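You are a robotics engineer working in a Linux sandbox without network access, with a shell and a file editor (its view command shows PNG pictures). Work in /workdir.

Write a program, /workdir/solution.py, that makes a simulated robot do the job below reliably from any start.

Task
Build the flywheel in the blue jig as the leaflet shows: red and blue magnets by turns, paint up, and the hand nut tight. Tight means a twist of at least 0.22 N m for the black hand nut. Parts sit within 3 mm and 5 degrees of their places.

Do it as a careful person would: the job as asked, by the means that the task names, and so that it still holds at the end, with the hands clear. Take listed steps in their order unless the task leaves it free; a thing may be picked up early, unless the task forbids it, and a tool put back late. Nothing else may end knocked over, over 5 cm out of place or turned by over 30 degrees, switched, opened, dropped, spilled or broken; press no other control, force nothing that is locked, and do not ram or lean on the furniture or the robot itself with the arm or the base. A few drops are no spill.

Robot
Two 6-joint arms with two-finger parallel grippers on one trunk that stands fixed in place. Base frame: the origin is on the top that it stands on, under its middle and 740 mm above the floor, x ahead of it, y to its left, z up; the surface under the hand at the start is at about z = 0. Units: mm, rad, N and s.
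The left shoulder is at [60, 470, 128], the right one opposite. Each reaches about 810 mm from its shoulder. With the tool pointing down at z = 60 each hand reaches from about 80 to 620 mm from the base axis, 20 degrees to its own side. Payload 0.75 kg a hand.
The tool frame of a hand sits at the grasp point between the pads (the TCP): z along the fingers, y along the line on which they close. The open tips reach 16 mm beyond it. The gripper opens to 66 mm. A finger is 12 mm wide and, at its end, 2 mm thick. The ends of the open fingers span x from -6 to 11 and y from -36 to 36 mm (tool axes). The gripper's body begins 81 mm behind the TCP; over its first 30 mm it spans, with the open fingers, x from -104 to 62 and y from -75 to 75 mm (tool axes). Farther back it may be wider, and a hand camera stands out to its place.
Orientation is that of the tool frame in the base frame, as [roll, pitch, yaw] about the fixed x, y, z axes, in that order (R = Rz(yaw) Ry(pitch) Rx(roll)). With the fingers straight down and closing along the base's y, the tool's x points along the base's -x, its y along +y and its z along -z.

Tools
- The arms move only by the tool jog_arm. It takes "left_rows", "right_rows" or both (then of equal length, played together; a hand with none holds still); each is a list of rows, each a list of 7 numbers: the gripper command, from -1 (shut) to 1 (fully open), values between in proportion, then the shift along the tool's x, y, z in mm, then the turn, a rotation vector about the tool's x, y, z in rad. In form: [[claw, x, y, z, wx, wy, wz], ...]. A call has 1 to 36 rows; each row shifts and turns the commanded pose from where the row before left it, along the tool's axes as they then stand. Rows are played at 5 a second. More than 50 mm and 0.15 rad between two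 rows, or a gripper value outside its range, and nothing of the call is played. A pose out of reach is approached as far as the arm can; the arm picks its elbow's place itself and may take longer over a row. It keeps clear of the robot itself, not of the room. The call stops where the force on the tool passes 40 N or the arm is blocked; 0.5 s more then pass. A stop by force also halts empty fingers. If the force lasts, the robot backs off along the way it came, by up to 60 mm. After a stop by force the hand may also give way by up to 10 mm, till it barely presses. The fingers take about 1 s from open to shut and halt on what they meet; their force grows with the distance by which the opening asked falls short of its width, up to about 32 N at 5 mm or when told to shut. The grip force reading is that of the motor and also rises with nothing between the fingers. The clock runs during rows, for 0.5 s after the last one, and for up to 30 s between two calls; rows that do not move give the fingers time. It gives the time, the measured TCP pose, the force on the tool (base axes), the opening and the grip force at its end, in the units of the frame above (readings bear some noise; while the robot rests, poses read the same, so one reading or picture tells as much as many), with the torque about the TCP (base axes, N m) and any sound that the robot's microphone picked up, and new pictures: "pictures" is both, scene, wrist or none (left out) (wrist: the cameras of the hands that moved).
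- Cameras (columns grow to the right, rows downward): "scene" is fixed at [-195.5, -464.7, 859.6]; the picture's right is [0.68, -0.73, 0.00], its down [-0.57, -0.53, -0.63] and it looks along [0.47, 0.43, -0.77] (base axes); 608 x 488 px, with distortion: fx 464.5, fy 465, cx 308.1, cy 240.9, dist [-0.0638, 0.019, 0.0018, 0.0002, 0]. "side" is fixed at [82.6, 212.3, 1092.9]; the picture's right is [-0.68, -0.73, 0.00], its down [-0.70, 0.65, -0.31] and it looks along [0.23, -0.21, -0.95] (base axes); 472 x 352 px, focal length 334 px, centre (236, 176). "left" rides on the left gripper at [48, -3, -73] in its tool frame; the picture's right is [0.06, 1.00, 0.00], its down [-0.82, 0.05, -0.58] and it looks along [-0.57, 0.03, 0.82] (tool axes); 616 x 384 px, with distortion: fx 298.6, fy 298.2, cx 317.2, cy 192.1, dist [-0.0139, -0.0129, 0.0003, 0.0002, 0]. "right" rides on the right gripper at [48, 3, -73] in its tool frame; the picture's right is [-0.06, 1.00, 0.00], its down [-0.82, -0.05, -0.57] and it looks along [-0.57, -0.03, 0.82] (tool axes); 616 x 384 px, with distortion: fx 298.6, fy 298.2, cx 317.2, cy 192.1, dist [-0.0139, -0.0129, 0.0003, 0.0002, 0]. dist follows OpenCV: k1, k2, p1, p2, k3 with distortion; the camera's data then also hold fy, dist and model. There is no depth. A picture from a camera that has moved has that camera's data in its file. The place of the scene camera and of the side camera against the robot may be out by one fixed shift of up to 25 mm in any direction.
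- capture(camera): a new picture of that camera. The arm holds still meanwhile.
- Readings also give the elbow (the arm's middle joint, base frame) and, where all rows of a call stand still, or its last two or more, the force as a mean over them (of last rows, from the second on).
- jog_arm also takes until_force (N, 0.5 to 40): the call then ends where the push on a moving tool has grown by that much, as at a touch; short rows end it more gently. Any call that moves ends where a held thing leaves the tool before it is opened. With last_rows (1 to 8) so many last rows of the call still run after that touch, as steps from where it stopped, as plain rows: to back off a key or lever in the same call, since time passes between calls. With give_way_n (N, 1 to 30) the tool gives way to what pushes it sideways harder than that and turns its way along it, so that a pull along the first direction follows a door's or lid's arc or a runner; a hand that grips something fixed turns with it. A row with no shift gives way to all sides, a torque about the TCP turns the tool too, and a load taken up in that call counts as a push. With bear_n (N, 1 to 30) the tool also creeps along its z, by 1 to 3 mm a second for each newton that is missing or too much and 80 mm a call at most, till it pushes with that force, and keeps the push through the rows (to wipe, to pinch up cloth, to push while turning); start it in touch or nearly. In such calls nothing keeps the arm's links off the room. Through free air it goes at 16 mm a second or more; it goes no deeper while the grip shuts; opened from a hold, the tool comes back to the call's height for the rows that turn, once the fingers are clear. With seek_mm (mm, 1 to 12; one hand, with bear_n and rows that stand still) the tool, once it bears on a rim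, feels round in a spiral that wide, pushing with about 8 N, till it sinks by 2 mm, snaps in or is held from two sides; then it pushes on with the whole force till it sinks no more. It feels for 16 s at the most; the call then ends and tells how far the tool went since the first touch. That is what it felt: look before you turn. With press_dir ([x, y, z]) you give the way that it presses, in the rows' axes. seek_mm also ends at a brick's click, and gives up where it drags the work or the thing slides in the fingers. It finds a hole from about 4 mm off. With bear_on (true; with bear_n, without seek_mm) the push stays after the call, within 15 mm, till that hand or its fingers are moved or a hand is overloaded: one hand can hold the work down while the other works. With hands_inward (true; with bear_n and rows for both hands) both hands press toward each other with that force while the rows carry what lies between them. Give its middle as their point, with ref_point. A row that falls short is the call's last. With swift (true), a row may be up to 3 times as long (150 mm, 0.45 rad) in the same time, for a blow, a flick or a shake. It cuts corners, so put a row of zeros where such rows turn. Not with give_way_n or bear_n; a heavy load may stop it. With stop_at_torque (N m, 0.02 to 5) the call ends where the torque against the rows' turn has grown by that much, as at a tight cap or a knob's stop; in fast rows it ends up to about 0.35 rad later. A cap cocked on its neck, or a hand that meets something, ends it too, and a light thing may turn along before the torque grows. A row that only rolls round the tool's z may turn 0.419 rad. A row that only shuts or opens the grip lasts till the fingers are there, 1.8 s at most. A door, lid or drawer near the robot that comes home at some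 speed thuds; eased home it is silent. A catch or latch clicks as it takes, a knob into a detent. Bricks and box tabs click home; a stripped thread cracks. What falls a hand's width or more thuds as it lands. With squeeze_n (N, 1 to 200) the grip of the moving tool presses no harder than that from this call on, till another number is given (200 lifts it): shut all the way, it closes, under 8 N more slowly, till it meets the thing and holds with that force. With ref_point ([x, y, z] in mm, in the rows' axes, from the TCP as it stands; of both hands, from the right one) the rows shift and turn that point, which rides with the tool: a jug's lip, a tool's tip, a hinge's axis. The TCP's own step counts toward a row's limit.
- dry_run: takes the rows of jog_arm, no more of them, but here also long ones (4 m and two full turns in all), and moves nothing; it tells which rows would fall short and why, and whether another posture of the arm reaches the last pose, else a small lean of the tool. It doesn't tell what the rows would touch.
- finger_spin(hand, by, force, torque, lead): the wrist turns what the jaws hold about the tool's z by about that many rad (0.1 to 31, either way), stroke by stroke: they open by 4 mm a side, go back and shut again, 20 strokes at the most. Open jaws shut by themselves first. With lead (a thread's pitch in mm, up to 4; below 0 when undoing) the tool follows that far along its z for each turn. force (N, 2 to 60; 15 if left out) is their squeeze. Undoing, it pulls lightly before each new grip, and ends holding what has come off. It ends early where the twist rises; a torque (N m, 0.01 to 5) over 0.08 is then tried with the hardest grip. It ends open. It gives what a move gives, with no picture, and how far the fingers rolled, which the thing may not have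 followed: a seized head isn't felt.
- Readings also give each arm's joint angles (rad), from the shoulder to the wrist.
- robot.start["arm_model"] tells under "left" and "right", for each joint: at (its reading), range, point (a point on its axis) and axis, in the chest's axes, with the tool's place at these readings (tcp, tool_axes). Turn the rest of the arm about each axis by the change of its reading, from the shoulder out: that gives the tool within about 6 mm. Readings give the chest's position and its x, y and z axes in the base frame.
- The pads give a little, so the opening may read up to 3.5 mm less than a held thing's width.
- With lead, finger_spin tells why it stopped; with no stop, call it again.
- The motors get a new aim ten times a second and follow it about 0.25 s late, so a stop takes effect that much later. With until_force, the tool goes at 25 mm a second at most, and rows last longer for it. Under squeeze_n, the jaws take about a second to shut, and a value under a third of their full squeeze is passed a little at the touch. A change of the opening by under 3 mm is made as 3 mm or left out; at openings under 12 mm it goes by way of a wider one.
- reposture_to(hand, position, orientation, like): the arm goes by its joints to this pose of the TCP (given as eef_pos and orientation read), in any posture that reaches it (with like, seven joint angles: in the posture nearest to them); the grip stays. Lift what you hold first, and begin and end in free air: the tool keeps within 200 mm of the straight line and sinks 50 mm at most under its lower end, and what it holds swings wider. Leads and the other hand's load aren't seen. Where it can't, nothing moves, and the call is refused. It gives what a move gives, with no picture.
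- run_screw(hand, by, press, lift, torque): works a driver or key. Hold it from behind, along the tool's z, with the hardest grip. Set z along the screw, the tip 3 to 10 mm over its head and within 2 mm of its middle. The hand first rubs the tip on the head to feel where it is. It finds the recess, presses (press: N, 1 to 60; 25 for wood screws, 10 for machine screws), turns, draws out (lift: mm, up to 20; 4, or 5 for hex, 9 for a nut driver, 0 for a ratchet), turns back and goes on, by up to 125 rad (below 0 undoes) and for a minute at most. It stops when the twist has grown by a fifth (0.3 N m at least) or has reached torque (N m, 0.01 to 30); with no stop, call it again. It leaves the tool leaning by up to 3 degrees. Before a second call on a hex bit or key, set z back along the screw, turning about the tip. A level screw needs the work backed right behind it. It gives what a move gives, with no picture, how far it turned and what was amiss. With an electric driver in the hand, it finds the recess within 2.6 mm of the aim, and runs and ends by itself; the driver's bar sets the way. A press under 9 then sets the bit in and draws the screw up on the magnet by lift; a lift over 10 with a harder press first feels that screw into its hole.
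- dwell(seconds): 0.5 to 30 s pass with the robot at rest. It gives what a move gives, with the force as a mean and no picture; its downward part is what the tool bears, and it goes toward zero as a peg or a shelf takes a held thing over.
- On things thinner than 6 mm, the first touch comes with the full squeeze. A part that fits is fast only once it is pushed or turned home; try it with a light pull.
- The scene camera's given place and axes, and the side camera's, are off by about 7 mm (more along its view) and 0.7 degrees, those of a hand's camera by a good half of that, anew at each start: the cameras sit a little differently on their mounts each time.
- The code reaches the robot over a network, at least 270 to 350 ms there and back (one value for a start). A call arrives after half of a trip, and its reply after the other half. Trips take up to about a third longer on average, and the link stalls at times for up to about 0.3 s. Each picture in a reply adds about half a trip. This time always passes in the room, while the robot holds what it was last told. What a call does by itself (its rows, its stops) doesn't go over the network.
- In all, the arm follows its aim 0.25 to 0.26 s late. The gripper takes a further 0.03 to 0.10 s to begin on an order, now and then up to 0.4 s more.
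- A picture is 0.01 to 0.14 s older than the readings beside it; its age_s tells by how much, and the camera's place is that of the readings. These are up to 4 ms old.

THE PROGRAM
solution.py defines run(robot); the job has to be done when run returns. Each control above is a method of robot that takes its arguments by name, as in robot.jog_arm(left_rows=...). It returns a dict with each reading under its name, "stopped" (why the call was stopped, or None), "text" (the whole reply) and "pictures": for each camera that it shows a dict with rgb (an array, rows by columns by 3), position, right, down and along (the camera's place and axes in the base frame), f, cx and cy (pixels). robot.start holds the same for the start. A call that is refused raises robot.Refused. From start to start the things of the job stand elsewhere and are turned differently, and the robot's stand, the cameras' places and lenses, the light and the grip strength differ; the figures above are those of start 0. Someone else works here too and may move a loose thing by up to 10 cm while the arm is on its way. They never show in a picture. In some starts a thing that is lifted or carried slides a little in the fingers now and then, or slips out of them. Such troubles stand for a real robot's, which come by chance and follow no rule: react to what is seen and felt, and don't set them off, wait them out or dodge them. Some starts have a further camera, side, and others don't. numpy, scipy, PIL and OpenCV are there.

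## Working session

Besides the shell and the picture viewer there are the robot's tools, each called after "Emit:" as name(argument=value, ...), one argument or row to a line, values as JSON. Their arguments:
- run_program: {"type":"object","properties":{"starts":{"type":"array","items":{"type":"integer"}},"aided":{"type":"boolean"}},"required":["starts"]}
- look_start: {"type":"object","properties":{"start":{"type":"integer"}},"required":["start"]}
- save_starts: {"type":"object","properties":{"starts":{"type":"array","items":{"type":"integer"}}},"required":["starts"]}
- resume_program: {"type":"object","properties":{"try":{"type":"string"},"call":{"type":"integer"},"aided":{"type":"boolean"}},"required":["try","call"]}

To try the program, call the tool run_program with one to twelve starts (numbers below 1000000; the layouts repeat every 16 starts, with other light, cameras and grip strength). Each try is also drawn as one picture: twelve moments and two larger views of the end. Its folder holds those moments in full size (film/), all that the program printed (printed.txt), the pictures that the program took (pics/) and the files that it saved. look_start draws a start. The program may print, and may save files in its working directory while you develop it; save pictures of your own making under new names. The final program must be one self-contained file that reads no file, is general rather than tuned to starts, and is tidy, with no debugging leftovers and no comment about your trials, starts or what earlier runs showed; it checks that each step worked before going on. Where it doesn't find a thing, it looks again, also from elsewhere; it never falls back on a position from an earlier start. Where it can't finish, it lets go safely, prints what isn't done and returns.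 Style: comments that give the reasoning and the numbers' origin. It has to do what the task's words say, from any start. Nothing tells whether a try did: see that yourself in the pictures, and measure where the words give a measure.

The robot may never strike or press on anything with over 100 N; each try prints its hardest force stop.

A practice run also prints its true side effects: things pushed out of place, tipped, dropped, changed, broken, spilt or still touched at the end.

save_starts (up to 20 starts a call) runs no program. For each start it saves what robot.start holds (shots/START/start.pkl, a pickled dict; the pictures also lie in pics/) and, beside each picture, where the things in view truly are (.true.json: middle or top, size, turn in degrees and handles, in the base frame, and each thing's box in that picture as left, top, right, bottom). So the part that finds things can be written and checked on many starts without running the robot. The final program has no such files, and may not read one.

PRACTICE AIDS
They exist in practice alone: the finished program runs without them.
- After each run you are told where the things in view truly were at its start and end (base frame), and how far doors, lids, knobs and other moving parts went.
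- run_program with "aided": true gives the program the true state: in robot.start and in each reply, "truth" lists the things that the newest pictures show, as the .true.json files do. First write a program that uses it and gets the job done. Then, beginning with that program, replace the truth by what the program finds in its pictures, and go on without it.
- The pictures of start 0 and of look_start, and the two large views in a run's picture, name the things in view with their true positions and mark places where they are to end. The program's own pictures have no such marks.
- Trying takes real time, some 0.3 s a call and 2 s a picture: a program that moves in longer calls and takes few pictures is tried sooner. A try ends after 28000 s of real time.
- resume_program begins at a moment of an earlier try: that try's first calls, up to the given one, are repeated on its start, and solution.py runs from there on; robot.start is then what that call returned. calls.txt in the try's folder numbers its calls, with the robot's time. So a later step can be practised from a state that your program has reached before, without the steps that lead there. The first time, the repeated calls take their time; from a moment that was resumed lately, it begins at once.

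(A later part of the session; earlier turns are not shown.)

```bash
cd /workdir; wc -l src/*; ls runs | tail -30; cat dev/lg.sh
```

```text
   196 src/a_geometry.py
   286 src/b_shapes.py
   297 src/c_vision.py
   127 src/d_calibration.py
   233 src/e_arms.py
   163 src/f_parts.py
   279 src/g_bench.py
   269 src/h_planner.py
   728 src/i_job.py
  2578 total
015_start12
015_start13
015_start8
016_start0
016_start13
016_start8
017_start100
017_start101
017_start102
017_start103
017_start104
017_start109
017_start110
017_start111
017_start96
017_start97
017_start98
017_start99
018_start100
018_start101
018_start102
018_start103
018_start104
018_start109
018_start110
018_start111
018_start96
018_start97
018_start98
018_start99
#!/bin/bash
# lg.sh RUN [from_call] [to_call] [regex to drop]
awk -v a=${2:-0} -v b=${3:-99999} '$1>=a && $1<=b' /workdir/runs/$1*/out.txt | grep -v " ~    \(  *move\| *searched\| *marks\| *twist\)" | grep -v "measure\|  part \| jig 0\|TROUBLE" | grep -v "${4:-XXXX}" | cut -c1-${W:-150}
```

```bash
cd /workdir; cat src/i_job.py | head -420
```

```text
# --------------------------------------------------------------------- job

# Paces in mm a row: an empty hand, a laden one, near things, and into a fit.
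BRISK, LADEN, NEAR, GENTLE = 46, 32, 14, 6
# Where a part is tried, aside of where its fit seems to be (mm). The fits' mouths catch it
# from 0.7 to 1.5 mm off, and the arm lands about 0.7 mm from its aim.
PECKS = np.vstack([np.zeros((3, 2)), ring_of(1, 0, 6)[[0, 3, 1, 4, 2, 5], :2], np.zeros((3, 2))])
# The nut's thread (mm a turn), and the wrist's range for a stroke.
LEAD, STROKE_START, STROKE_END = 1.25, -2.25, 2.75
# The twist to reach, in N m: the 0.22 that is asked for, the wrist's friction of up to 0.15, and a margin.
TIGHT = .55


class Worker:
    """Moves and looks with one arm at a time, while the other waits out of the way."""

    def __init__(self, robot):
        self.robot, self.rig = robot, Rig(robot)
        self.bench = Bench(self.rig.calibration)
        self.planner = Planner(self.rig.calibration, self.bench)
        self.hand, self.parked = "left", set()
        self.held = None
        self.gripped = None  # the held part's fit when it was last seen to move in the fingers

    @property
    def arm(self):
        return self.rig.arms[self.hand]

    def tool(self):
        return self.rig.tool(self.hand)

    def move(self, poses, pace, **options):
        self.rig.straight(self.hand, poses, pace, **options)

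    def travel(self, goal, opening=None, look=False):
        points = swept_points(max(self.arm.opening, opening or 0), self.held)
        path = self.planner.route(self.hand, self.tool(), goal, points)
        self.parked.discard(self.hand)
        self.rig.follow(self.hand, path, LADEN if self.held else BRISK, opening, look)

    def withdraw(self):
        """Rises straight up till the hand, with its fingers open, and its load are over all that is near."""
        tool, points = self.tool(), swept_points(FULL_OPENING, self.held)
        tops = [apply(pose, shape.corners)[:, 2].max() for shape, pose in self.bench.obstacles()
                if shape.distance(apply(inverse(pose), tool[:3, 3] * (1, 1, 0) + UP)) < 40]
        level = min(max(tops, default=0), STUD_TOP + 10) + 12
        self.rig.follow(self.hand, self.planner.raised(self.hand, tool, points, max(level, 40)), NEAR)

    def park(self):
        """Before its own shoulder a hand is beyond the other's reach."""
        if self.hand not in self.parked:
            self.travel(shift(*SHOULDER[self.hand][:2]) @ shift(240, 0, 200) @ downward(0, 0), FULL_OPENING)
            self.parked.add(self.hand)

    def use(self, hand):
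        if hand != self.hand:
            self.park()
            self.hand = hand

    def look_at(self, points, distance, like=None, **wishes):
        like = self.tool() if like is None else like
        tool = self.planner.view_pose(self.hand, np.reshape(points, (-1, 3)), distance, like, **wishes)
        if tool is None:
            raise Trouble("there is no place to look from")
        self.travel(tool, FULL_OPENING, look=True)
        return self.rig.view

    def sweep(self, hand, points, weights, height, least):
        """Yields views of the table, each time the one that shows most of the weighted points for the way
        to it, till none shows `least`. What has been seen loses its weight."""
        self.use(hand)
        picture, tools = self.rig.look(hand).picture, self.planner.lookouts(hand, height)
        cameras = tools @ self.rig.calibration.mount(hand)
        local = apply(inverse(cameras), points)
        uv = picture.pixels(local)
        # A rivet can be made out from up to 130 mm farther than straight below the camera.
        shown = (picture.inside(uv, 20) & (sample(cv2.erode(picture.free, np.ones((25, 25))), uv) > 0)
                 & (norm(local) < height + 200) & (local[..., 2] > 0))
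        joints = self.rig.calibration.joints(hand, tools)
        while True:
            gains = shown @ weights
            best = (gains / (1.5 + (abs(joints - self.arm.q) * (2, 2, 2, 1, 1, 1)).max(1))).argmax()
            if gains[best] < least:
                return
            with suppress(Trouble):
                self.travel(tools[best], FULL_OPENING, look=True)
                weights[shown[best]] *= .5 * self.bench.hidden(points[shown[best]], cameras[best, :3, 3]) + .03
                yield self.rig.view
            shown[best] = False


class Surveyor(Worker):
    """Finds the jig, calibrates the arms on it and finds the parts."""

    def find_jig(self):
        pictures = self.robot.start["pictures"]
        for hand in SIDE:
            if not self.rig.place_camera(hand, pictures[hand]):
                self.use(hand)
                self.park()
                self.rig.place_camera(hand, self.rig.look(hand).data)
        fixed = [name for name in ("scene", "side") if name in pictures]
        support, pose = max((self.bench.spot_jig(Picture(pictures[name])) for name in fixed), key=lambda f: f[0])
        if support < .6:
            for hand in SIDE:
                self.use(hand)
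                self.park()
            support, pose = max((self.bench.spot_jig(Picture(self.robot.capture(camera=name)["pictures"][name]))
                                 for name in fixed), key=lambda f: f[0])
        if support < .5:
            raise Defeat("the jig wasn't found")
        self.bench.add_fixture("jig", JIG, pose)

    def calibrate(self, hand, turns_and_pitches):
        """Views of the jig with the wrist turned and pitched in several ways tell the joints' errors apart."""
        self.use(hand)
        views, good = [], 0
        for count, (turn, pitch) in enumerate(np.array(turns_and_pitches * 2) * DEG):
            if count >= len(turns_and_pitches) and good > 2:
                break
            middle = apply(self.bench.jig(), JIG.middle)
            bearing = np.arctan2(*(middle - SHOULDER[hand])[1::-1])
            with suppress(Trouble):
                views.append(self.look_at(middle, 210, downward(bearing + turn, pitch)))
                good += self.bench.measure(views[-1], "jig")
        if good < 2:
            raise Defeat(f"the {hand} arm couldn't be calibrated")
        return views

    def table_points(self):
        points = apply(self.bench.jig(), grid(*(np.arange(*ends, 30) for ends in AREA.T), [10]))
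        return points[clearance(shift(*points.T), np.zeros((1, 4)), self.bench.furniture(), -50) > 0]

    def survey(self):
        bench = self.bench
        self.find_jig()
        views = self.calibrate("right", [(0, -5), (50, 25), (110, 0), (-40, 20), (-100, 0)])
        for aside in (0, -90, 90):
            if bench.leaflet is None:
                with suppress(Trouble):
                    views.append(self.look_at(apply(bench.jig(), (185, aside, 20)), 300, downward(0, 25 * DEG)))
                    bench.find_leaflet(views[-1:])
        points = self.table_points()
        weights = np.ones(len(points))
        for hand in ("right", "left"):
            if hand == "left":
                views += self.calibrate("left", [(0, 0), (-60, 10), (60, 10)])
            for view in self.sweep(hand, points, weights, 170, 9):
                bench.measure(view, "jig")
                views.append(view)
            if hand == "right":
                for name, shape in (("magnet rack", MAGNET_RACK), ("rivet rack", RIVET_RACK)):
                    bench.find_rack(views, name, shape)
                    for view in views if name in bench.fixtures else ():
                        bench.measure(view, name)
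                        view.picture.forget()
        self.rig.calibration.fix("jig")
        log("survey", len(views), "views; jig", pose_text(bench.jig()), [(n, pose_text(inverse(bench.jig()) @ p)) for n, p in zip("mr", [p for _, p in bench.racks()])], "leaflet", None if bench.leaflet is None else pose_text(inverse(bench.jig()) @ bench.leaflet))  #DEV
        for kind in KINDS.values():
            bench.scan(views, kind, sum(len(step.seats) for step in STEPS if step.name == kind.name))
        log_parts(self)  #DEV

    def refit(self, view, part, poses, reach, lean=1, turn=6):
        """The best fit of a loose part from these poses. Far from the jig the calibration may be out by
        some mm in height, which the apparent size of the large parts shows."""
        kind = part.kind
        sighting = view.update().sighting(kind.shape, self.bench.screens(part.middle(), part))
        pose = sighting.search(poses, reach)[0][1]
        fit = sighting.best(shift(z=[-3, 0, 3] if kind.large else [0]) @ pose, 4, spread(2, 1 + kind.large, lean, turn))
        if turn > 2:
            fit.pose = kind.turned(sighting, fit.pose)
        log("   fit", kind.name, "%.2f = %.2f %.2f, %.2f" % (fit.mark, fit.likeness, fit.support, fit.seen), pose_text(fit.pose), pose_text(difference(part.pose, fit.pose, kind.shape.middle)))  #DEV
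        snap("fit %s t%.0f" % (kind.name, tilt(fit.pose) / DEG), sighting, fit.pose)  #DEV
        return fit

    def guesses(self, view, part):
        """Yields a fit for each way that a part may rest, the usual ones first, with how much it counts."""
        kind, fits = part.kind, []
        reach = 14 + .2 * kind.shape.radius
        for attitude in (None, *kind.tumbled):
            for poses in self.bench.standings(kind, part.middle(), attitude):
                fits.append(self.refit(view, part, poses, reach))
                yield fits[-1], 1 if attitude is None else .9
        fits.append(self.refit(view, part, [part.pose], reach))
        yield fits[-1], .85
        for fit in sorted(fits, key=lambda f: -f.mark)[:2]:
            yield self.refit(view, part, kind.leaning(fit.pose), 8, lean=5), .8

    def examine(self, part, like=None):
        """Looks closely at a loose part and fits it anew; returns whether it is there. Where one
        view leaves a doubt, a second one settles it, as a wrong guess has the wrong parallax."""
        distance, guesses = 125 + part.kind.shape.radius, []
        view = self.look_at(part.middle(), distance, like, but=part)
        for fit, weight in self.guesses(view, part):
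            if weight == 1 and fit.mark > .45:
                part.pose, part.likeness = fit.pose, 1 + fit.mark
                return True
            guesses.append((fit.mark * weight, weight, fit.pose))
        guesses = sorted(guesses, key=lambda guess: -guess[0])[:4]
        if guesses[0][0] < .12:
            return False
        middle = apply(guesses[0][2], part.kind.shape.middle)
        view = self.look_at(middle, distance, but=part, slant=25 * DEG, unlike=[view.picture.pose])
        fits = [self.refit(view, part, [pose], 2.5, 1 if weight > .8 else 3, 2) for _, weight, pose in guesses]
        marks = [np.sqrt(first * fit.mark * weight) for (first, weight, _), fit in zip(guesses, fits)]
        log("   marks", np.array(marks))  #DEV
        if max(marks) > .2:
            part.pose, part.likeness = fits[np.argmax(marks)].pose, 1 + max(marks)
        return max(marks) > .2

    def confirm(self, parts):
        """Takes the first of these finds that a closer look bears out into the list of loose parts."""
        for part in parts:
            log("  found", part.kind.name, "%.2f" % part.likeness, pose_text(part.pose))  #DEV
            with suppress(Trouble):
                if self.examine(part):
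                    self.bench.loose.append(part)
                    return True
            self.bench.mistaken.append(part)
        return False

    def search(self, kind, near, radius):
        """Searches the table within about that radius of a point for one more part of the kind."""
        log("SEARCH", kind.name, near, radius)  #DEV
        points, bench = self.table_points(), self.bench
        weights = np.exp(-.5 * (norm(points - near) / radius) ** 4)
        for hand in sorted(SIDE, key=lambda hand: norm(SHOULDER[hand] - near) - 200 * (hand == self.hand)):
            views, candidates = [], []
            for view in self.sweep(hand, points, weights, 130, 1.5) if weights.sum() > 6 else ():
                views.append(view)
                new = bench.candidates(view, kind, thorough=True)
                candidates += new
                if self.confirm(bench.judge(kind, [c for c in new if c[0] > .58], views)[:1]):
                    return True
            if self.confirm(bench.judge(kind, candidates, views)[:2 + len(views) // 4]):
                return True
        return False


class Handler(Surveyor):
    """Takes parts up and puts them down."""

    def sense(self, anew=False):
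        """The held part's fit in the newest picture, and whether it has slid or swung in the fingers.
        What lies behind it has edges too, so only a clearly better fit counts as such a change."""
        held, kind = self.held, self.held.kind
        sighting = self.rig.view.update().in_hand(kind.shape, self.bench.screens(apply(self.tool(), held.middle())))
        loose = np.array([1, .3, 1, (2 + 2 * kind.large) * DEG, 3 * DEG, 3 * DEG])
        fit, changed = sighting.refine(held.pose, loose if anew else loose / 2, self.gripped.pose, COARSE[3:]), anew
        if anew or fit.support < self.gripped.support - .1:
            changes = grid(range(-12, 13, 4), held.hold.tips, [0])
            if fit.support < .5:  # it may have slid, or swung far round between the pads
                swings = range(-6, 7, 6) if held.hold.round_axis else range(-78, 79, 6)
                changes = np.vstack([changes, grid(swings, held.hold.tips, [0, 5])])
            pads = shift(PAD_MIDDLE, 0, TIP - 3)
            other = sighting.best([pads @ shift(z=z) @ rot(1, a * DEG) @ rot(0, b * DEG) @ inverse(pads) @ held.pose
                                   for a, b, z in changes], 4, loose)
            log("    searched %.2f %.0f vs %.2f %.0f" % (other.support, other.evidence, fit.support, fit.evidence), pose_text(difference(held.pose, other.pose, kind.shape.middle)), level=2)  #DEV
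            if other.evidence > fit.evidence + 6 and other.support > fit.support + .05:
                fit, changed = other, True
        log("   feel %.2f %.2f" % (fit.support, fit.seen), pose_text(difference(held.pose, fit.pose, kind.shape.middle)), "*" * changed)  #DEV
        snap("feel " + kind.name, sighting, fit.pose)  #DEV
        return (fit, changed) if fit.support > .35 else (Fit(held.pose), False)

    def feel(self, anew=False):
        """Notes how the held part, hanging free, sits in the fingers."""
        fit, changed = self.sense(anew)
        self.held.pose = fit.pose
        if changed:
            self.gripped = fit

    def closes_on(self, hold):
        """Shuts the fingers. The pads give, so the opening may read up to 3.5 mm short."""
        width = self.rig.grip(self.hand, 0)
        log("   grip %.1f of %.1f" % (width, hold.width))  #DEV
        return max(hold.width - 4.5, .8) < width < hold.width + 3

    def pick(self, part, plan):
        kind, grasp = part.kind, part.pose @ plan.grip
        part.shunned += (grasp,)
        rise = part.corners()[:, 2].max() + 10 - apply(grasp, hand_points(plan.opening))[:, 2].min()
        self.travel(shift(z=rise) @ grasp, plan.opening, look=True)
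        fit = self.refit(self.rig.view, part, [part.pose], 5, turn=2)
        if fit.mark < .1:
            raise Trouble(f"the {kind.name} has gone")
        part.pose = fit.pose
        grasp = part.pose @ plan.grip
        self.move([shift(z=rise - 4) @ grasp, grasp], NEAR, touching=True)
        for allowed in (1.3, 2):
            miss = difference(self.tool(), grasp, (0, 0, TIP))[:3]
            log("   at", miss)  #DEV
            if norm(miss) > 5:
                raise Trouble("the fingers met something")
            if norm(miss) > allowed:
                self.move(grasp, NEAR, touching=True)
        if not self.closes_on(plan.hold):
            part.misses += 1
            raise Trouble(f"the fingers didn't close on the {kind.name}")
        # The pads centre the part along their closing line.
        in_hand = inverse(self.tool()) @ part.pose
        in_hand = shift(y=(inverse(plan.grip) - in_hand)[1] @ np.r_[plan.grip[:3, 3], 1]) @ in_hand
        self.bench.loose.remove(part)
        self.held, self.gripped = Part(kind, in_hand, tries=part.tries, hold=plan.hold), Fit(in_hand, np.ones(1))
        self.arm.load = [(5, self.held.middle(), kind.mass)]
        self.move(shift(z=28) @ self.tool(), NEAR, look=True)
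        self.feel(anew=True)

    def release(self, extra=0.):
        opening, self.held, self.arm.load = self.held.hold.width + RELEASE + .5 + extra, None, []
        self.rig.grip(self.hand, opening)
        self.withdraw()

    def aim(self, pose):
        """The tool's pose that puts the held part there."""
        return pose @ inverse(self.held.pose)

    def put_down(self, pose):
        held = self.held
        self.travel(self.aim(shift(z=15) @ pose), look=True)
        self.feel()
        # Aiming a little too low makes sure that the part stands before it is let go; a small one would swing.
        self.move([self.aim(shift(z=z) @ pose) for z in (8, -2 if held.kind.large else -.5)], GENTLE, touching=True)
        log("   put down", pose_text(difference(pose, self.tool() @ held.pose)))  #DEV
        self.bench.loose.append(Part(held.kind, shift(*(self.tool() @ held.pose - pose)[:2, 3]) @ pose, 2, held.tries))
        self.release(10)

    def lay_down(self):
        """Puts the held part on a free place: upright, else on its side, else as it hangs in the fingers."""
        held, kind = self.held, self.held.kind
        for attitude in (None, *kind.tumbled[:2]):
            for plan in self.planner.stagings(self.hand, held, attitude):
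                return self.put_down(plan.spot)
        for spot in self.planner.free_spots([self.hand], kind.shape.bound + 15):
            tool = downward(np.arctan2(*(spot - SHOULDER[self.hand])[1::-1]), 0)
            lowest = apply(tool, np.vstack([held.corners(), hand_points(0)]))[:, 2].min()
            return self.put_down(shift(*(spot - apply(tool, held.middle()))[:2], 1 - lowest) @ tool @ held.pose)
        raise Defeat(f"there is no room to put the {kind.name} down")


class Fitter(Handler):
    """Sets parts into the jig and checks them there."""

    def sight_jig(self, but=None):
        """Where the jig is by the newest picture, for the arm as it stands now, and what else may hide things in it."""
        view, bench = self.rig.view.update(), self.bench
        screens = [(self.held.kind.shape, view.tool @ self.held.pose)] if self.held else []
        sighting, fit = bench.sight(view, "jig", screens + ([(but.kind.shape, bench.jig() @ but.pose)] if but else []), but)
        log("   jig %.2f %.2f" % (fit.support, fit.seen), pose_text(difference(bench.jig(), fit.pose, (0, 0, 45))))  #DEV
        snap("jig", sighting, fit.pose)  #DEV
        return fit.pose if fit.support > .4 else bench.jig()

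    def in_jig(self, jig, part):
        """A part that has been set in, as the newest picture shows it in the frame of that pose of the jig."""
        view = self.rig.view
        screens = [(self.held.kind.shape, inverse(jig) @ view.tool @ self.held.pose)] if self.held else []
        return Sighting(view.picture, inverse(jig) @ view.picture.pose, part.kind.shape, self.bench.assembly(part) + screens)

    def sight_seat(self, step):
        """Measures the held part, the jig, and the part that guides the held one, which has some play and
        may have been pushed round. Returns the jig's pose."""
        self.feel()
        jig, guide = self.sight_jig(), self.bench.guide(step)
        if guide:
            sighting = self.in_jig(jig, guide)
            fit = sighting.refine(guide.pose, spread(.15, .3, .05, 1), tolerances=COARSE[4:])
            log("   guide %.2f %.2f" % (fit.support, fit.seen), pose_text(difference(guide.seat, fit.pose)))  #DEV
            snap("guide", sighting, fit.pose)  #DEV
            if fit.support > .45:
                guide.settle(fit.pose)
        return jig

    def release_height(self, place):
        """How far over its seat the held part is when the fingers can go no deeper."""
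        heights = np.arange(0, self.held.kind.entry - 2, .5)
        rooms = clearance(self.aim(shift(z=heights) @ place), swept_points(self.held.hold.width + RELEASE), self.bench.built())
        return heights[np.argmax(rooms >= min(1, rooms.max()))]

    def approach(self, place):
        """Comes to 6 mm over the fit from well above it. The part then goes sideways only while it is clear,
        and each joint's play is taken up the same way as on the last stretch."""
        entry, height = self.held.kind.entry, difference(place, self.tool() @ self.held.pose)[2]
        rise = max(entry + 14 - height, 0)
        self.move([shift(z=rise) @ self.tool()] * int(rise > 2)
                  + [self.aim(shift(z=z) @ place) for z in (height + rise - 5, entry + 6)], NEAR, look=True)

    def depth(self, place):
        """How far the held part, which may be tipped by what it touches, still is over its seat."""
        pose = inverse(place) @ self.tool() @ self.sense()[0].pose
        log("   depth %.1f" % self.held.kind.rise(pose), pose_text(difference(np.eye(4), pose)))  #DEV
        return self.held.kind.rise(pose) if tilt(pose) < 10 * DEG else np.inf

    def enter(self, place):
        """Lowers the held part into the mouth of its fit; returns whether it went in. The soft arm presses
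        with a few newtons only where it doesn't. The nut is turned on the stud, which helps it find the thread."""
        entry, spins = self.held.kind.entry, self.held.hold.spins
        heights = entry + 2.5, entry - 4.5 if entry > 8 else -1
        self.move([self.aim(shift(z=z) @ place) for z in heights], GENTLE, touching=True, look=not spins)
        start = self.arm.q[5]
        if spins:
            self.rig.roll(self.hand, STROKE_END - start, LEAD, look=True, stop_at_torque=.3)
        entered = self.depth(place) < entry - 1.5
        if spins and not entered:
            self.rig.roll(self.hand, start - self.arm.q[5], LEAD)
        return entered

    def sink(self, place):
        """Takes the held part on down as far as the fingers can; returns whether it got there."""
        height = self.release_height(place)
        for push in (0 if height else 1, 3):
            self.move(self.aim(shift(z=height - push) @ place), GENTLE, touching=True, look=True)
            log("   sink to", height)  #DEV
            if self.depth(place) < height + 3.5:
                return True
        return False

    def insert(self, step, seat):
        """Sets the held part in. Where it sits up on an edge, it is lifted and tried again."""
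        held, kind, bench = self.held, self.held.kind, self.bench
```

```bash
cd /workdir; sed -n 420,730p src/i_job.py
```

```text
        held, kind, bench = self.held, self.held.kind, self.bench
        self.travel(self.aim(bench.jig() @ shift(z=kind.hover) @ bench.offset(step) @ seat), look=True)
        held.seat = seat
        for attempt in range(2 * len(PECKS)):
            jig = self.sight_seat(step)
            place = jig @ bench.offset(step) @ seat
            miss = difference(place, self.tool() @ held.pose)
            log("   over", pose_text(miss))  #DEV
            if norm(miss[3:]) > 10 * DEG or held.misses >= kind.patience:
                break
            if attempt and norm(miss[:2]) < 3 and norm(miss[3:]) < 3 * DEG and miss[2] > kind.entry + 2.5:
                aside = shift(*PECKS[held.misses % len(PECKS)])
                # Once it is in, it is steered to the leaflet's place, which takes its guide round with it.
                inner = jig @ shift(*bench.offset(step)[:2, 3]) @ seat
                if self.enter(aside @ place) and (held.hold.spins or kind.entry < 8 or self.sink(aside @ inner)):
                    bench.seated.append(Part(kind, bench.offset(step) @ seat, tries=held.tries, seat=seat))
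                    return self.release()
                held.misses += 1
            self.approach(place)
        raise Trouble(f"the {kind.name} won't go in")

    def inspect(self, part):
        """Looks at a part that has been set in, from the side so that its height shows."""
        corners = part.kind.shape.corners
        top = corners[corners[:, 2] > corners[:, 2].max() - 1]
        view = self.look_at(apply(self.bench.jig() @ part.pose, top[::1 + len(top) // 10]), 130 + part.kind.shape.radius,
                            but=part, slant=38 * DEG, unlike=part.shunned)
        part.shunned += (view.picture.pose,)
        return self.in_jig(self.sight_jig(part), part)

    def check(self, part):
        """The part's fit in its seat, and the best one for it standing proud or askew."""
        kind, sighting = part.kind, self.inspect(part)
        seated = sighting.refine(part.pose, spread(.45, .4, .3, 2), tolerances=COARSE[4:])
        seated.likeness = sighting.slide(seated.pose, .1)[0]
        poses = [*shift(z=np.arange(3, kind.entry + 3, 2)) @ part.pose]
        if kind.large:
            poses += [*(shift(z=[0, kind.entry / 2])[:, None] @ kind.leaning(part.pose, (3, 6, 10))).reshape(-1, 4, 4)]
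        proud = sighting.best(poses, 1.5, spread(.7, 1.5, 2.5, 3))
        log("   check seated %.2f = %.2f %.2f, %.2f" % (seated.mark, seated.likeness, seated.support, seated.seen), pose_text(difference(part.seat, seated.pose)), "proud %.2f = %.2f %.2f" % (proud.mark, proud.likeness, proud.support), pose_text(difference(part.seat, proud.pose)))  #DEV
        snap("check " + kind.name, sighting, seated.pose)  #DEV
        snap("check proud", sighting, proud.pose)  #DEV
        return seated, proud

    def press(self, part, pose):
        """Presses a part home with the shut fingers, where it stands highest in that pose.
        Returns whether they got down to where its top belongs."""
        kind = part.kind
        top = kind.tops[apply(pose, kind.tops)[:, 2].argmax()]
        tool = self.planner.press_pose(self.hand, apply(self.bench.jig() @ part.pose, top), part)
        if tool is None:
            return False
        height = max(apply(pose, top)[2] - apply(part.pose, top)[2], 0)
        self.travel(shift(z=max(height, kind.entry) + 10) @ tool, 0, look=True)
        tool = self.sight_jig(part) @ inverse(self.bench.jig()) @ tool
        self.move(shift(z=height + 5) @ tool, NEAR, touching=True)
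        # Going 5 mm beyond what the fingers touch presses with 5 to 15 N.
        for _ in range(8):
            goal = max(height - 5, -3.5)
            self.move(shift(z=goal) @ tool, GENTLE, touching=True)
            height = difference(tool, self.tool(), (PAD_MIDDLE, 0, TIP))[2]
            log("   pressed to %.1f of %.1f" % (height, goal))  #DEV
            if goal < -3 or height > goal + 3.5:
                break
        self.withdraw()
        return height < 1.8

    def take_out(self, part, fit):
        """Counts a part that isn't in its seat as loose again."""
        log("TAKE OUT", part.kind.name)  #DEV
        self.bench.seated.remove(part)
        if fit.mark > .2:
            self.bench.loose.append(Part(part.kind, self.bench.jig() @ fit.pose, 9, part.tries))
        else:
            self.search(part.kind, self.bench.jig()[:3, 3], 120)

    def settle(self, part):
        """Makes sure that a part which has been let go sits in its seat."""
        seated, proud = self.check(part)
        better = proud.mark > 1.15 * seated.mark and part.kind.rise(inverse(part.seat) @ proud.pose) > 3
        if seated.mark > (.08 if part.firm else .15) and (part.firm or not better):
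            part.settle(seated.pose)
            part.checked = True
        elif part.misses < 2:
            part.misses += 1
            part.firm = part.firm or self.press(part, proud.pose if better else part.pose)
        elif part.kind.name == "nut":
            raise Defeat("the nut is tight, but doesn't seem to be down on the bar")
        else:
            self.take_out(part, proud)

    def stroke_start(self, tools):
        """Of these poses of the tool, the one from which the wrist can turn farthest."""
        angles = self.rig.calibration.joints(self.hand, tools)[:, 5]
        best = abs(angles - STROKE_START).argmin()
        return best, angles[best]

    def tighten(self):
        """Turns on in small steps till the twist is reached; returns whether it was."""
        for count in range(30):
            self.rig.roll(self.hand, .025)
            log("   twist %.2f q6 %.3f" % (self.arm.twist, self.arm.q[5]), level=2)  #DEV
            if self.arm.twist > TIGHT:
                return True
            if self.arm.q[5] > 3 or count > 12 and self.arm.twist < .2:
                break
        return False

    def screw(self, nut):
        """Runs the nut down the stud stroke by stroke, each time gripped in two of its notches, and tightens it."""
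        kind, hold, sighting = nut.kind, nut.kind.holds[0], self.inspect(nut)
        poses = shift(z=np.arange(0, 14, 2))[:, None] @ nut.seat @ turns(6, 60 * DEG)
        fit = sighting.best(poses.reshape(-1, 4, 4), 1.5, spread(.5, 1.5, 1.5, 5))
        log("   nut %.2f" % fit.mark, pose_text(difference(nut.seat, fit.pose)))  #DEV
        snap("nut", sighting, fit.pose)  #DEV
        if fit.mark < .12 or fit.pose[2, 3] > nut.seat[2, 3] + kind.entry + 1:
            nut.misses += 1
            return self.take_out(nut, fit) if nut.misses > 1 else None
        nut.pose, jig = shift(z=fit.pose[2, 3]) @ rot(2, heading(fit.pose)), self.bench.jig()
        # The thread is six turns long, which makes eight strokes.
        for stroke in range(12):
            grips = inverse(jig) @ hold_poses(hold, Part(kind, jig @ nut.pose), None)
            best, start = self.stroke_start(jig @ grips)
            if stroke:
                self.rig.roll(self.hand, start - self.arm.q[5])
            else:
                self.travel(jig @ shift(z=24) @ grips[best], hold.width + 13, look=True)
                jig = self.sight_jig()
            self.move([jig @ shift(z=z) @ grips[best] for z in ([0] if stroke else [18, 0])], NEAR, touching=True)
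            log("   stroke", stroke, pose_text(difference(jig @ grips[best], self.tool())), "nut %.1f" % (nut.pose[2, 3] - nut.seat[2, 3]))  #DEV
            if not self.closes_on(hold):
                raise Trouble("the fingers didn't close on the nut")
            start, left = self.arm.q[5], nut.pose[2, 3] - nut.seat[2, 3]
            # Near the end the wrist goes slower, as the stop comes late.
            if self.rig.roll(self.hand, STROKE_END - start, LEAD, pace=1 if left > 3 else .5, stop_at_torque=.15):
                nut.firm = self.tighten()
            turn = self.arm.q[5] - start
            down = left if nut.firm else min(LEAD * turn / (2 * np.pi), left)
            nut.pose = shift(z=-down) @ rot(2, -turn) @ nut.pose
            log("   turned %.2f" % turn, "twist %.2f" % self.arm.twist)  #DEV
            self.rig.grip(self.hand, hold.width + 13)
            if nut.firm:
                break
        self.withdraw()


class Builder(Fitter):
    """Follows the leaflet."""

    def seating(self, part, seats, hands):
        """The best plan that takes a part straight into a seat, or None."""
        kind = part.kind
        order = np.arange(len(seats)) // kind.symmetry * (.6 if kind.name == "rivet" else 0)
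        plans = [self.planner.plan(hand, part, self.bench.jig() @ shift(z=kind.drop) @ seats, order, True) for hand in hands]
        return min((plan for plan in plans if plan), key=lambda plan: plan.cost + (plan.hand == "left"), default=None)

    def staging(self, part, seats, hands):
        """The best plan that stands a part on the table, where a new grip can take it into a seat, or None."""
        found = []
        for hand in hands:
            for plan in islice(self.planner.stagings(hand, part), 5):
                staged = Part(part.kind, plan.spot)
                with self.bench.without(part):
                    onward = self.seating(staged, seats, SIDE)
                if onward:
                    plan.cost += onward.cost
                    found.append(plan)
                if sum(plan.hand == hand for plan in found) > 1:
                    break
        return min(found, key=lambda plan: plan.cost, default=None)

    def choose(self, part, seats, hands):
        """The plan for a part, or None. A detour has to be much easier than the straight way."""
        direct = self.seating(part, seats, hands)
        if direct and direct.cost < 4 + 3 * part.tries:
            return direct
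        detour = self.staging(part, seats, hands)
        if not direct and not detour and not part.hold:
            # What can't be stood up at once, as when it is upside down, is first laid on its side.
            plans = (plan for hand in hands for attitude in part.kind.tumbled[:2] for plan in self.planner.stagings(hand, part, attitude))
            return next(plans, None)
        return detour if detour and (not direct or detour.cost < direct.cost + 1 - 3 * part.tries) else direct

    def fetch(self, step):
        """Takes up a part for the step, if it is where it was last seen."""
        kind, bench = KINDS[step.name], self.bench
        parts = [part for part in bench.loose if part.kind is kind]
        if not parts:
            for _ in range(2):
                if self.search(kind, bench.jig()[:3, 3], 600):
                    return
                bench.mistaken = []
            raise Defeat(f"no {kind.name} was found")
        part = max(parts, key=lambda p: p.likeness - len(p.shunned) / 3)
        seats = bench.offset(step) @ bench.free_seats(step)
        hands = sorted(SIDE, key=lambda hand: norm(SHOULDER[hand] - part.middle()))
        plan = self.choose(part, seats, hands)
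        log("PART", kind.name, "%.2f" % part.likeness, pose_text(part.pose), plan and (plan.hand, round(float(plan.cost), 1)))  #DEV
        self.use(plan.hand if plan else hands[0])
        if part.misses > 2 or not self.examine(part, part.pose @ plan.grip if plan else None):
            # It was a stain, or someone has moved it, by 100 mm at most.
            bench.loose.remove(part)
            bench.mistaken.append(part)
            self.search(kind, part.middle(), 120)
            return
        part.tries += 1
        plan = self.choose(part, seats, [self.hand])
        if not plan:
            part.misses, part.likeness = part.misses + 1, .2
            raise Trouble(f"the {kind.name} can't be reached")
        log("   plan cost %.1f" % plan.cost, "lean %.0f" % (180 - tilt(part.pose @ plan.grip) / DEG), "opening", plan.opening, "goal", plan.goal if plan.spot is None else pose_text(plan.spot))  #DEV
        self.pick(part, plan)

    def deliver(self, step):
        """Sets the held part in, or puts it down for a better grip."""
        held, seats = self.held, self.bench.free_seats(step)
        plan = held.misses < held.kind.patience and self.choose(held, self.bench.offset(step) @ seats, [self.hand])
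        log("   deliver", plan and ("cost %.1f" % plan.cost, pose_text(seats[plan.goal]) if plan.spot is None else "spot " + pose_text(plan.spot)))  #DEV
        if not plan:
            self.lay_down()
        elif plan.spot is not None:
            self.put_down(plan.spot)
        elif held.hold.spins:
            self.insert(step, seats[self.stroke_start(self.aim(self.bench.jig() @ seats))[0]])
        else:
            self.insert(step, seats[plan.goal])

    def recover(self):
        """Gets the hand clear after a trouble, and keeps hold of the part if it is still there."""
        held, where = self.held, self.tool()[:3, 3] * (1, 1, 0)
        if held and self.rig.grip(self.hand, 0) > max(held.hold.width - 4.5, .8):
            held.seat = None
            self.withdraw()
            self.rig.look(self.hand)
            return self.feel(anew=True)
        self.held, self.arm.load = None, []
        if held and held.seat is not None:  # it fell over its seat, and may well be in it
            self.bench.seated.append(Part(held.kind, held.seat, tries=held.tries, seat=held.seat))
        if not held and not self.arm.asked and self.arm.opening > .8:
            self.rig.grip(self.hand, self.arm.opening + 2 * RELEASE)
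        self.withdraw()
        if held and held.seat is None:
            self.search(held.kind, where, 120)

    def advance(self, step):
        """Does the next thing that the step needs. Returns whether the step was done already."""
        unchecked = [part for part in self.bench.seated if not part.checked]
        if self.held:
            self.deliver(step)
        elif unchecked and step.name == "nut" and not unchecked[0].firm:
            self.screw(unchecked[0])
        elif unchecked:
            self.settle(unchecked[0])
        elif len(self.bench.free_seats(step)):
            self.fetch(step)
        else:
            return True
        return False

    def build(self):
        for step in STEPS:
            troubled = False
            for _ in range(10 * len(step.seats) + 20):
                dev_checkpoint(self, troubled)  #DEV
                try:
                    if troubled:
                        troubled = False
                        self.recover()
                    elif self.advance(step):
                        break
                except Trouble as trouble:
                    dev_trouble(trouble)  #DEV
                    troubled = True
                except (ValueError, IndexError, TypeError, AttributeError, KeyError, NameError, np.linalg.LinAlgError):  #DEV
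                    dev_trouble("CRASH " + traceback.format_exc())  #DEV
                    troubled = True  #DEV
            else:
                raise Defeat(f"the {step.name} couldn't be set in")

    def finish(self):
        """Puts down what is still held, and takes the hand clear."""
        for _ in range(3):
            with suppress(Trouble, Defeat):
                if self.held or not self.arm.asked:
                    self.recover()
                if self.held:
                    self.lay_down()
                self.withdraw()
                return self.park()

    def missing(self):
        counts = {step.name: len(step.seats) - sum(p.checked and p.kind.name == step.name for p in self.bench.seated) for step in STEPS}
        return ", ".join(f"{count} x {name}" for name, count in counts.items() if count)


def run(robot):
    robot = dev_wrap(robot)  #DEV
    builder = Builder(robot)
    try:
        if not dev_resume(builder):  #DEV
            builder.survey()  #DEV
        builder.survey()  #FINAL
        builder.build()
        print("The flywheel is built and the nut is tight.")
    except (Trouble, Defeat) as trouble:
        print(f"Not done, because {trouble}. Not in place: {builder.missing()}.")
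    finally:
        builder.finish()
        dev_end(builder)  #DEV
```

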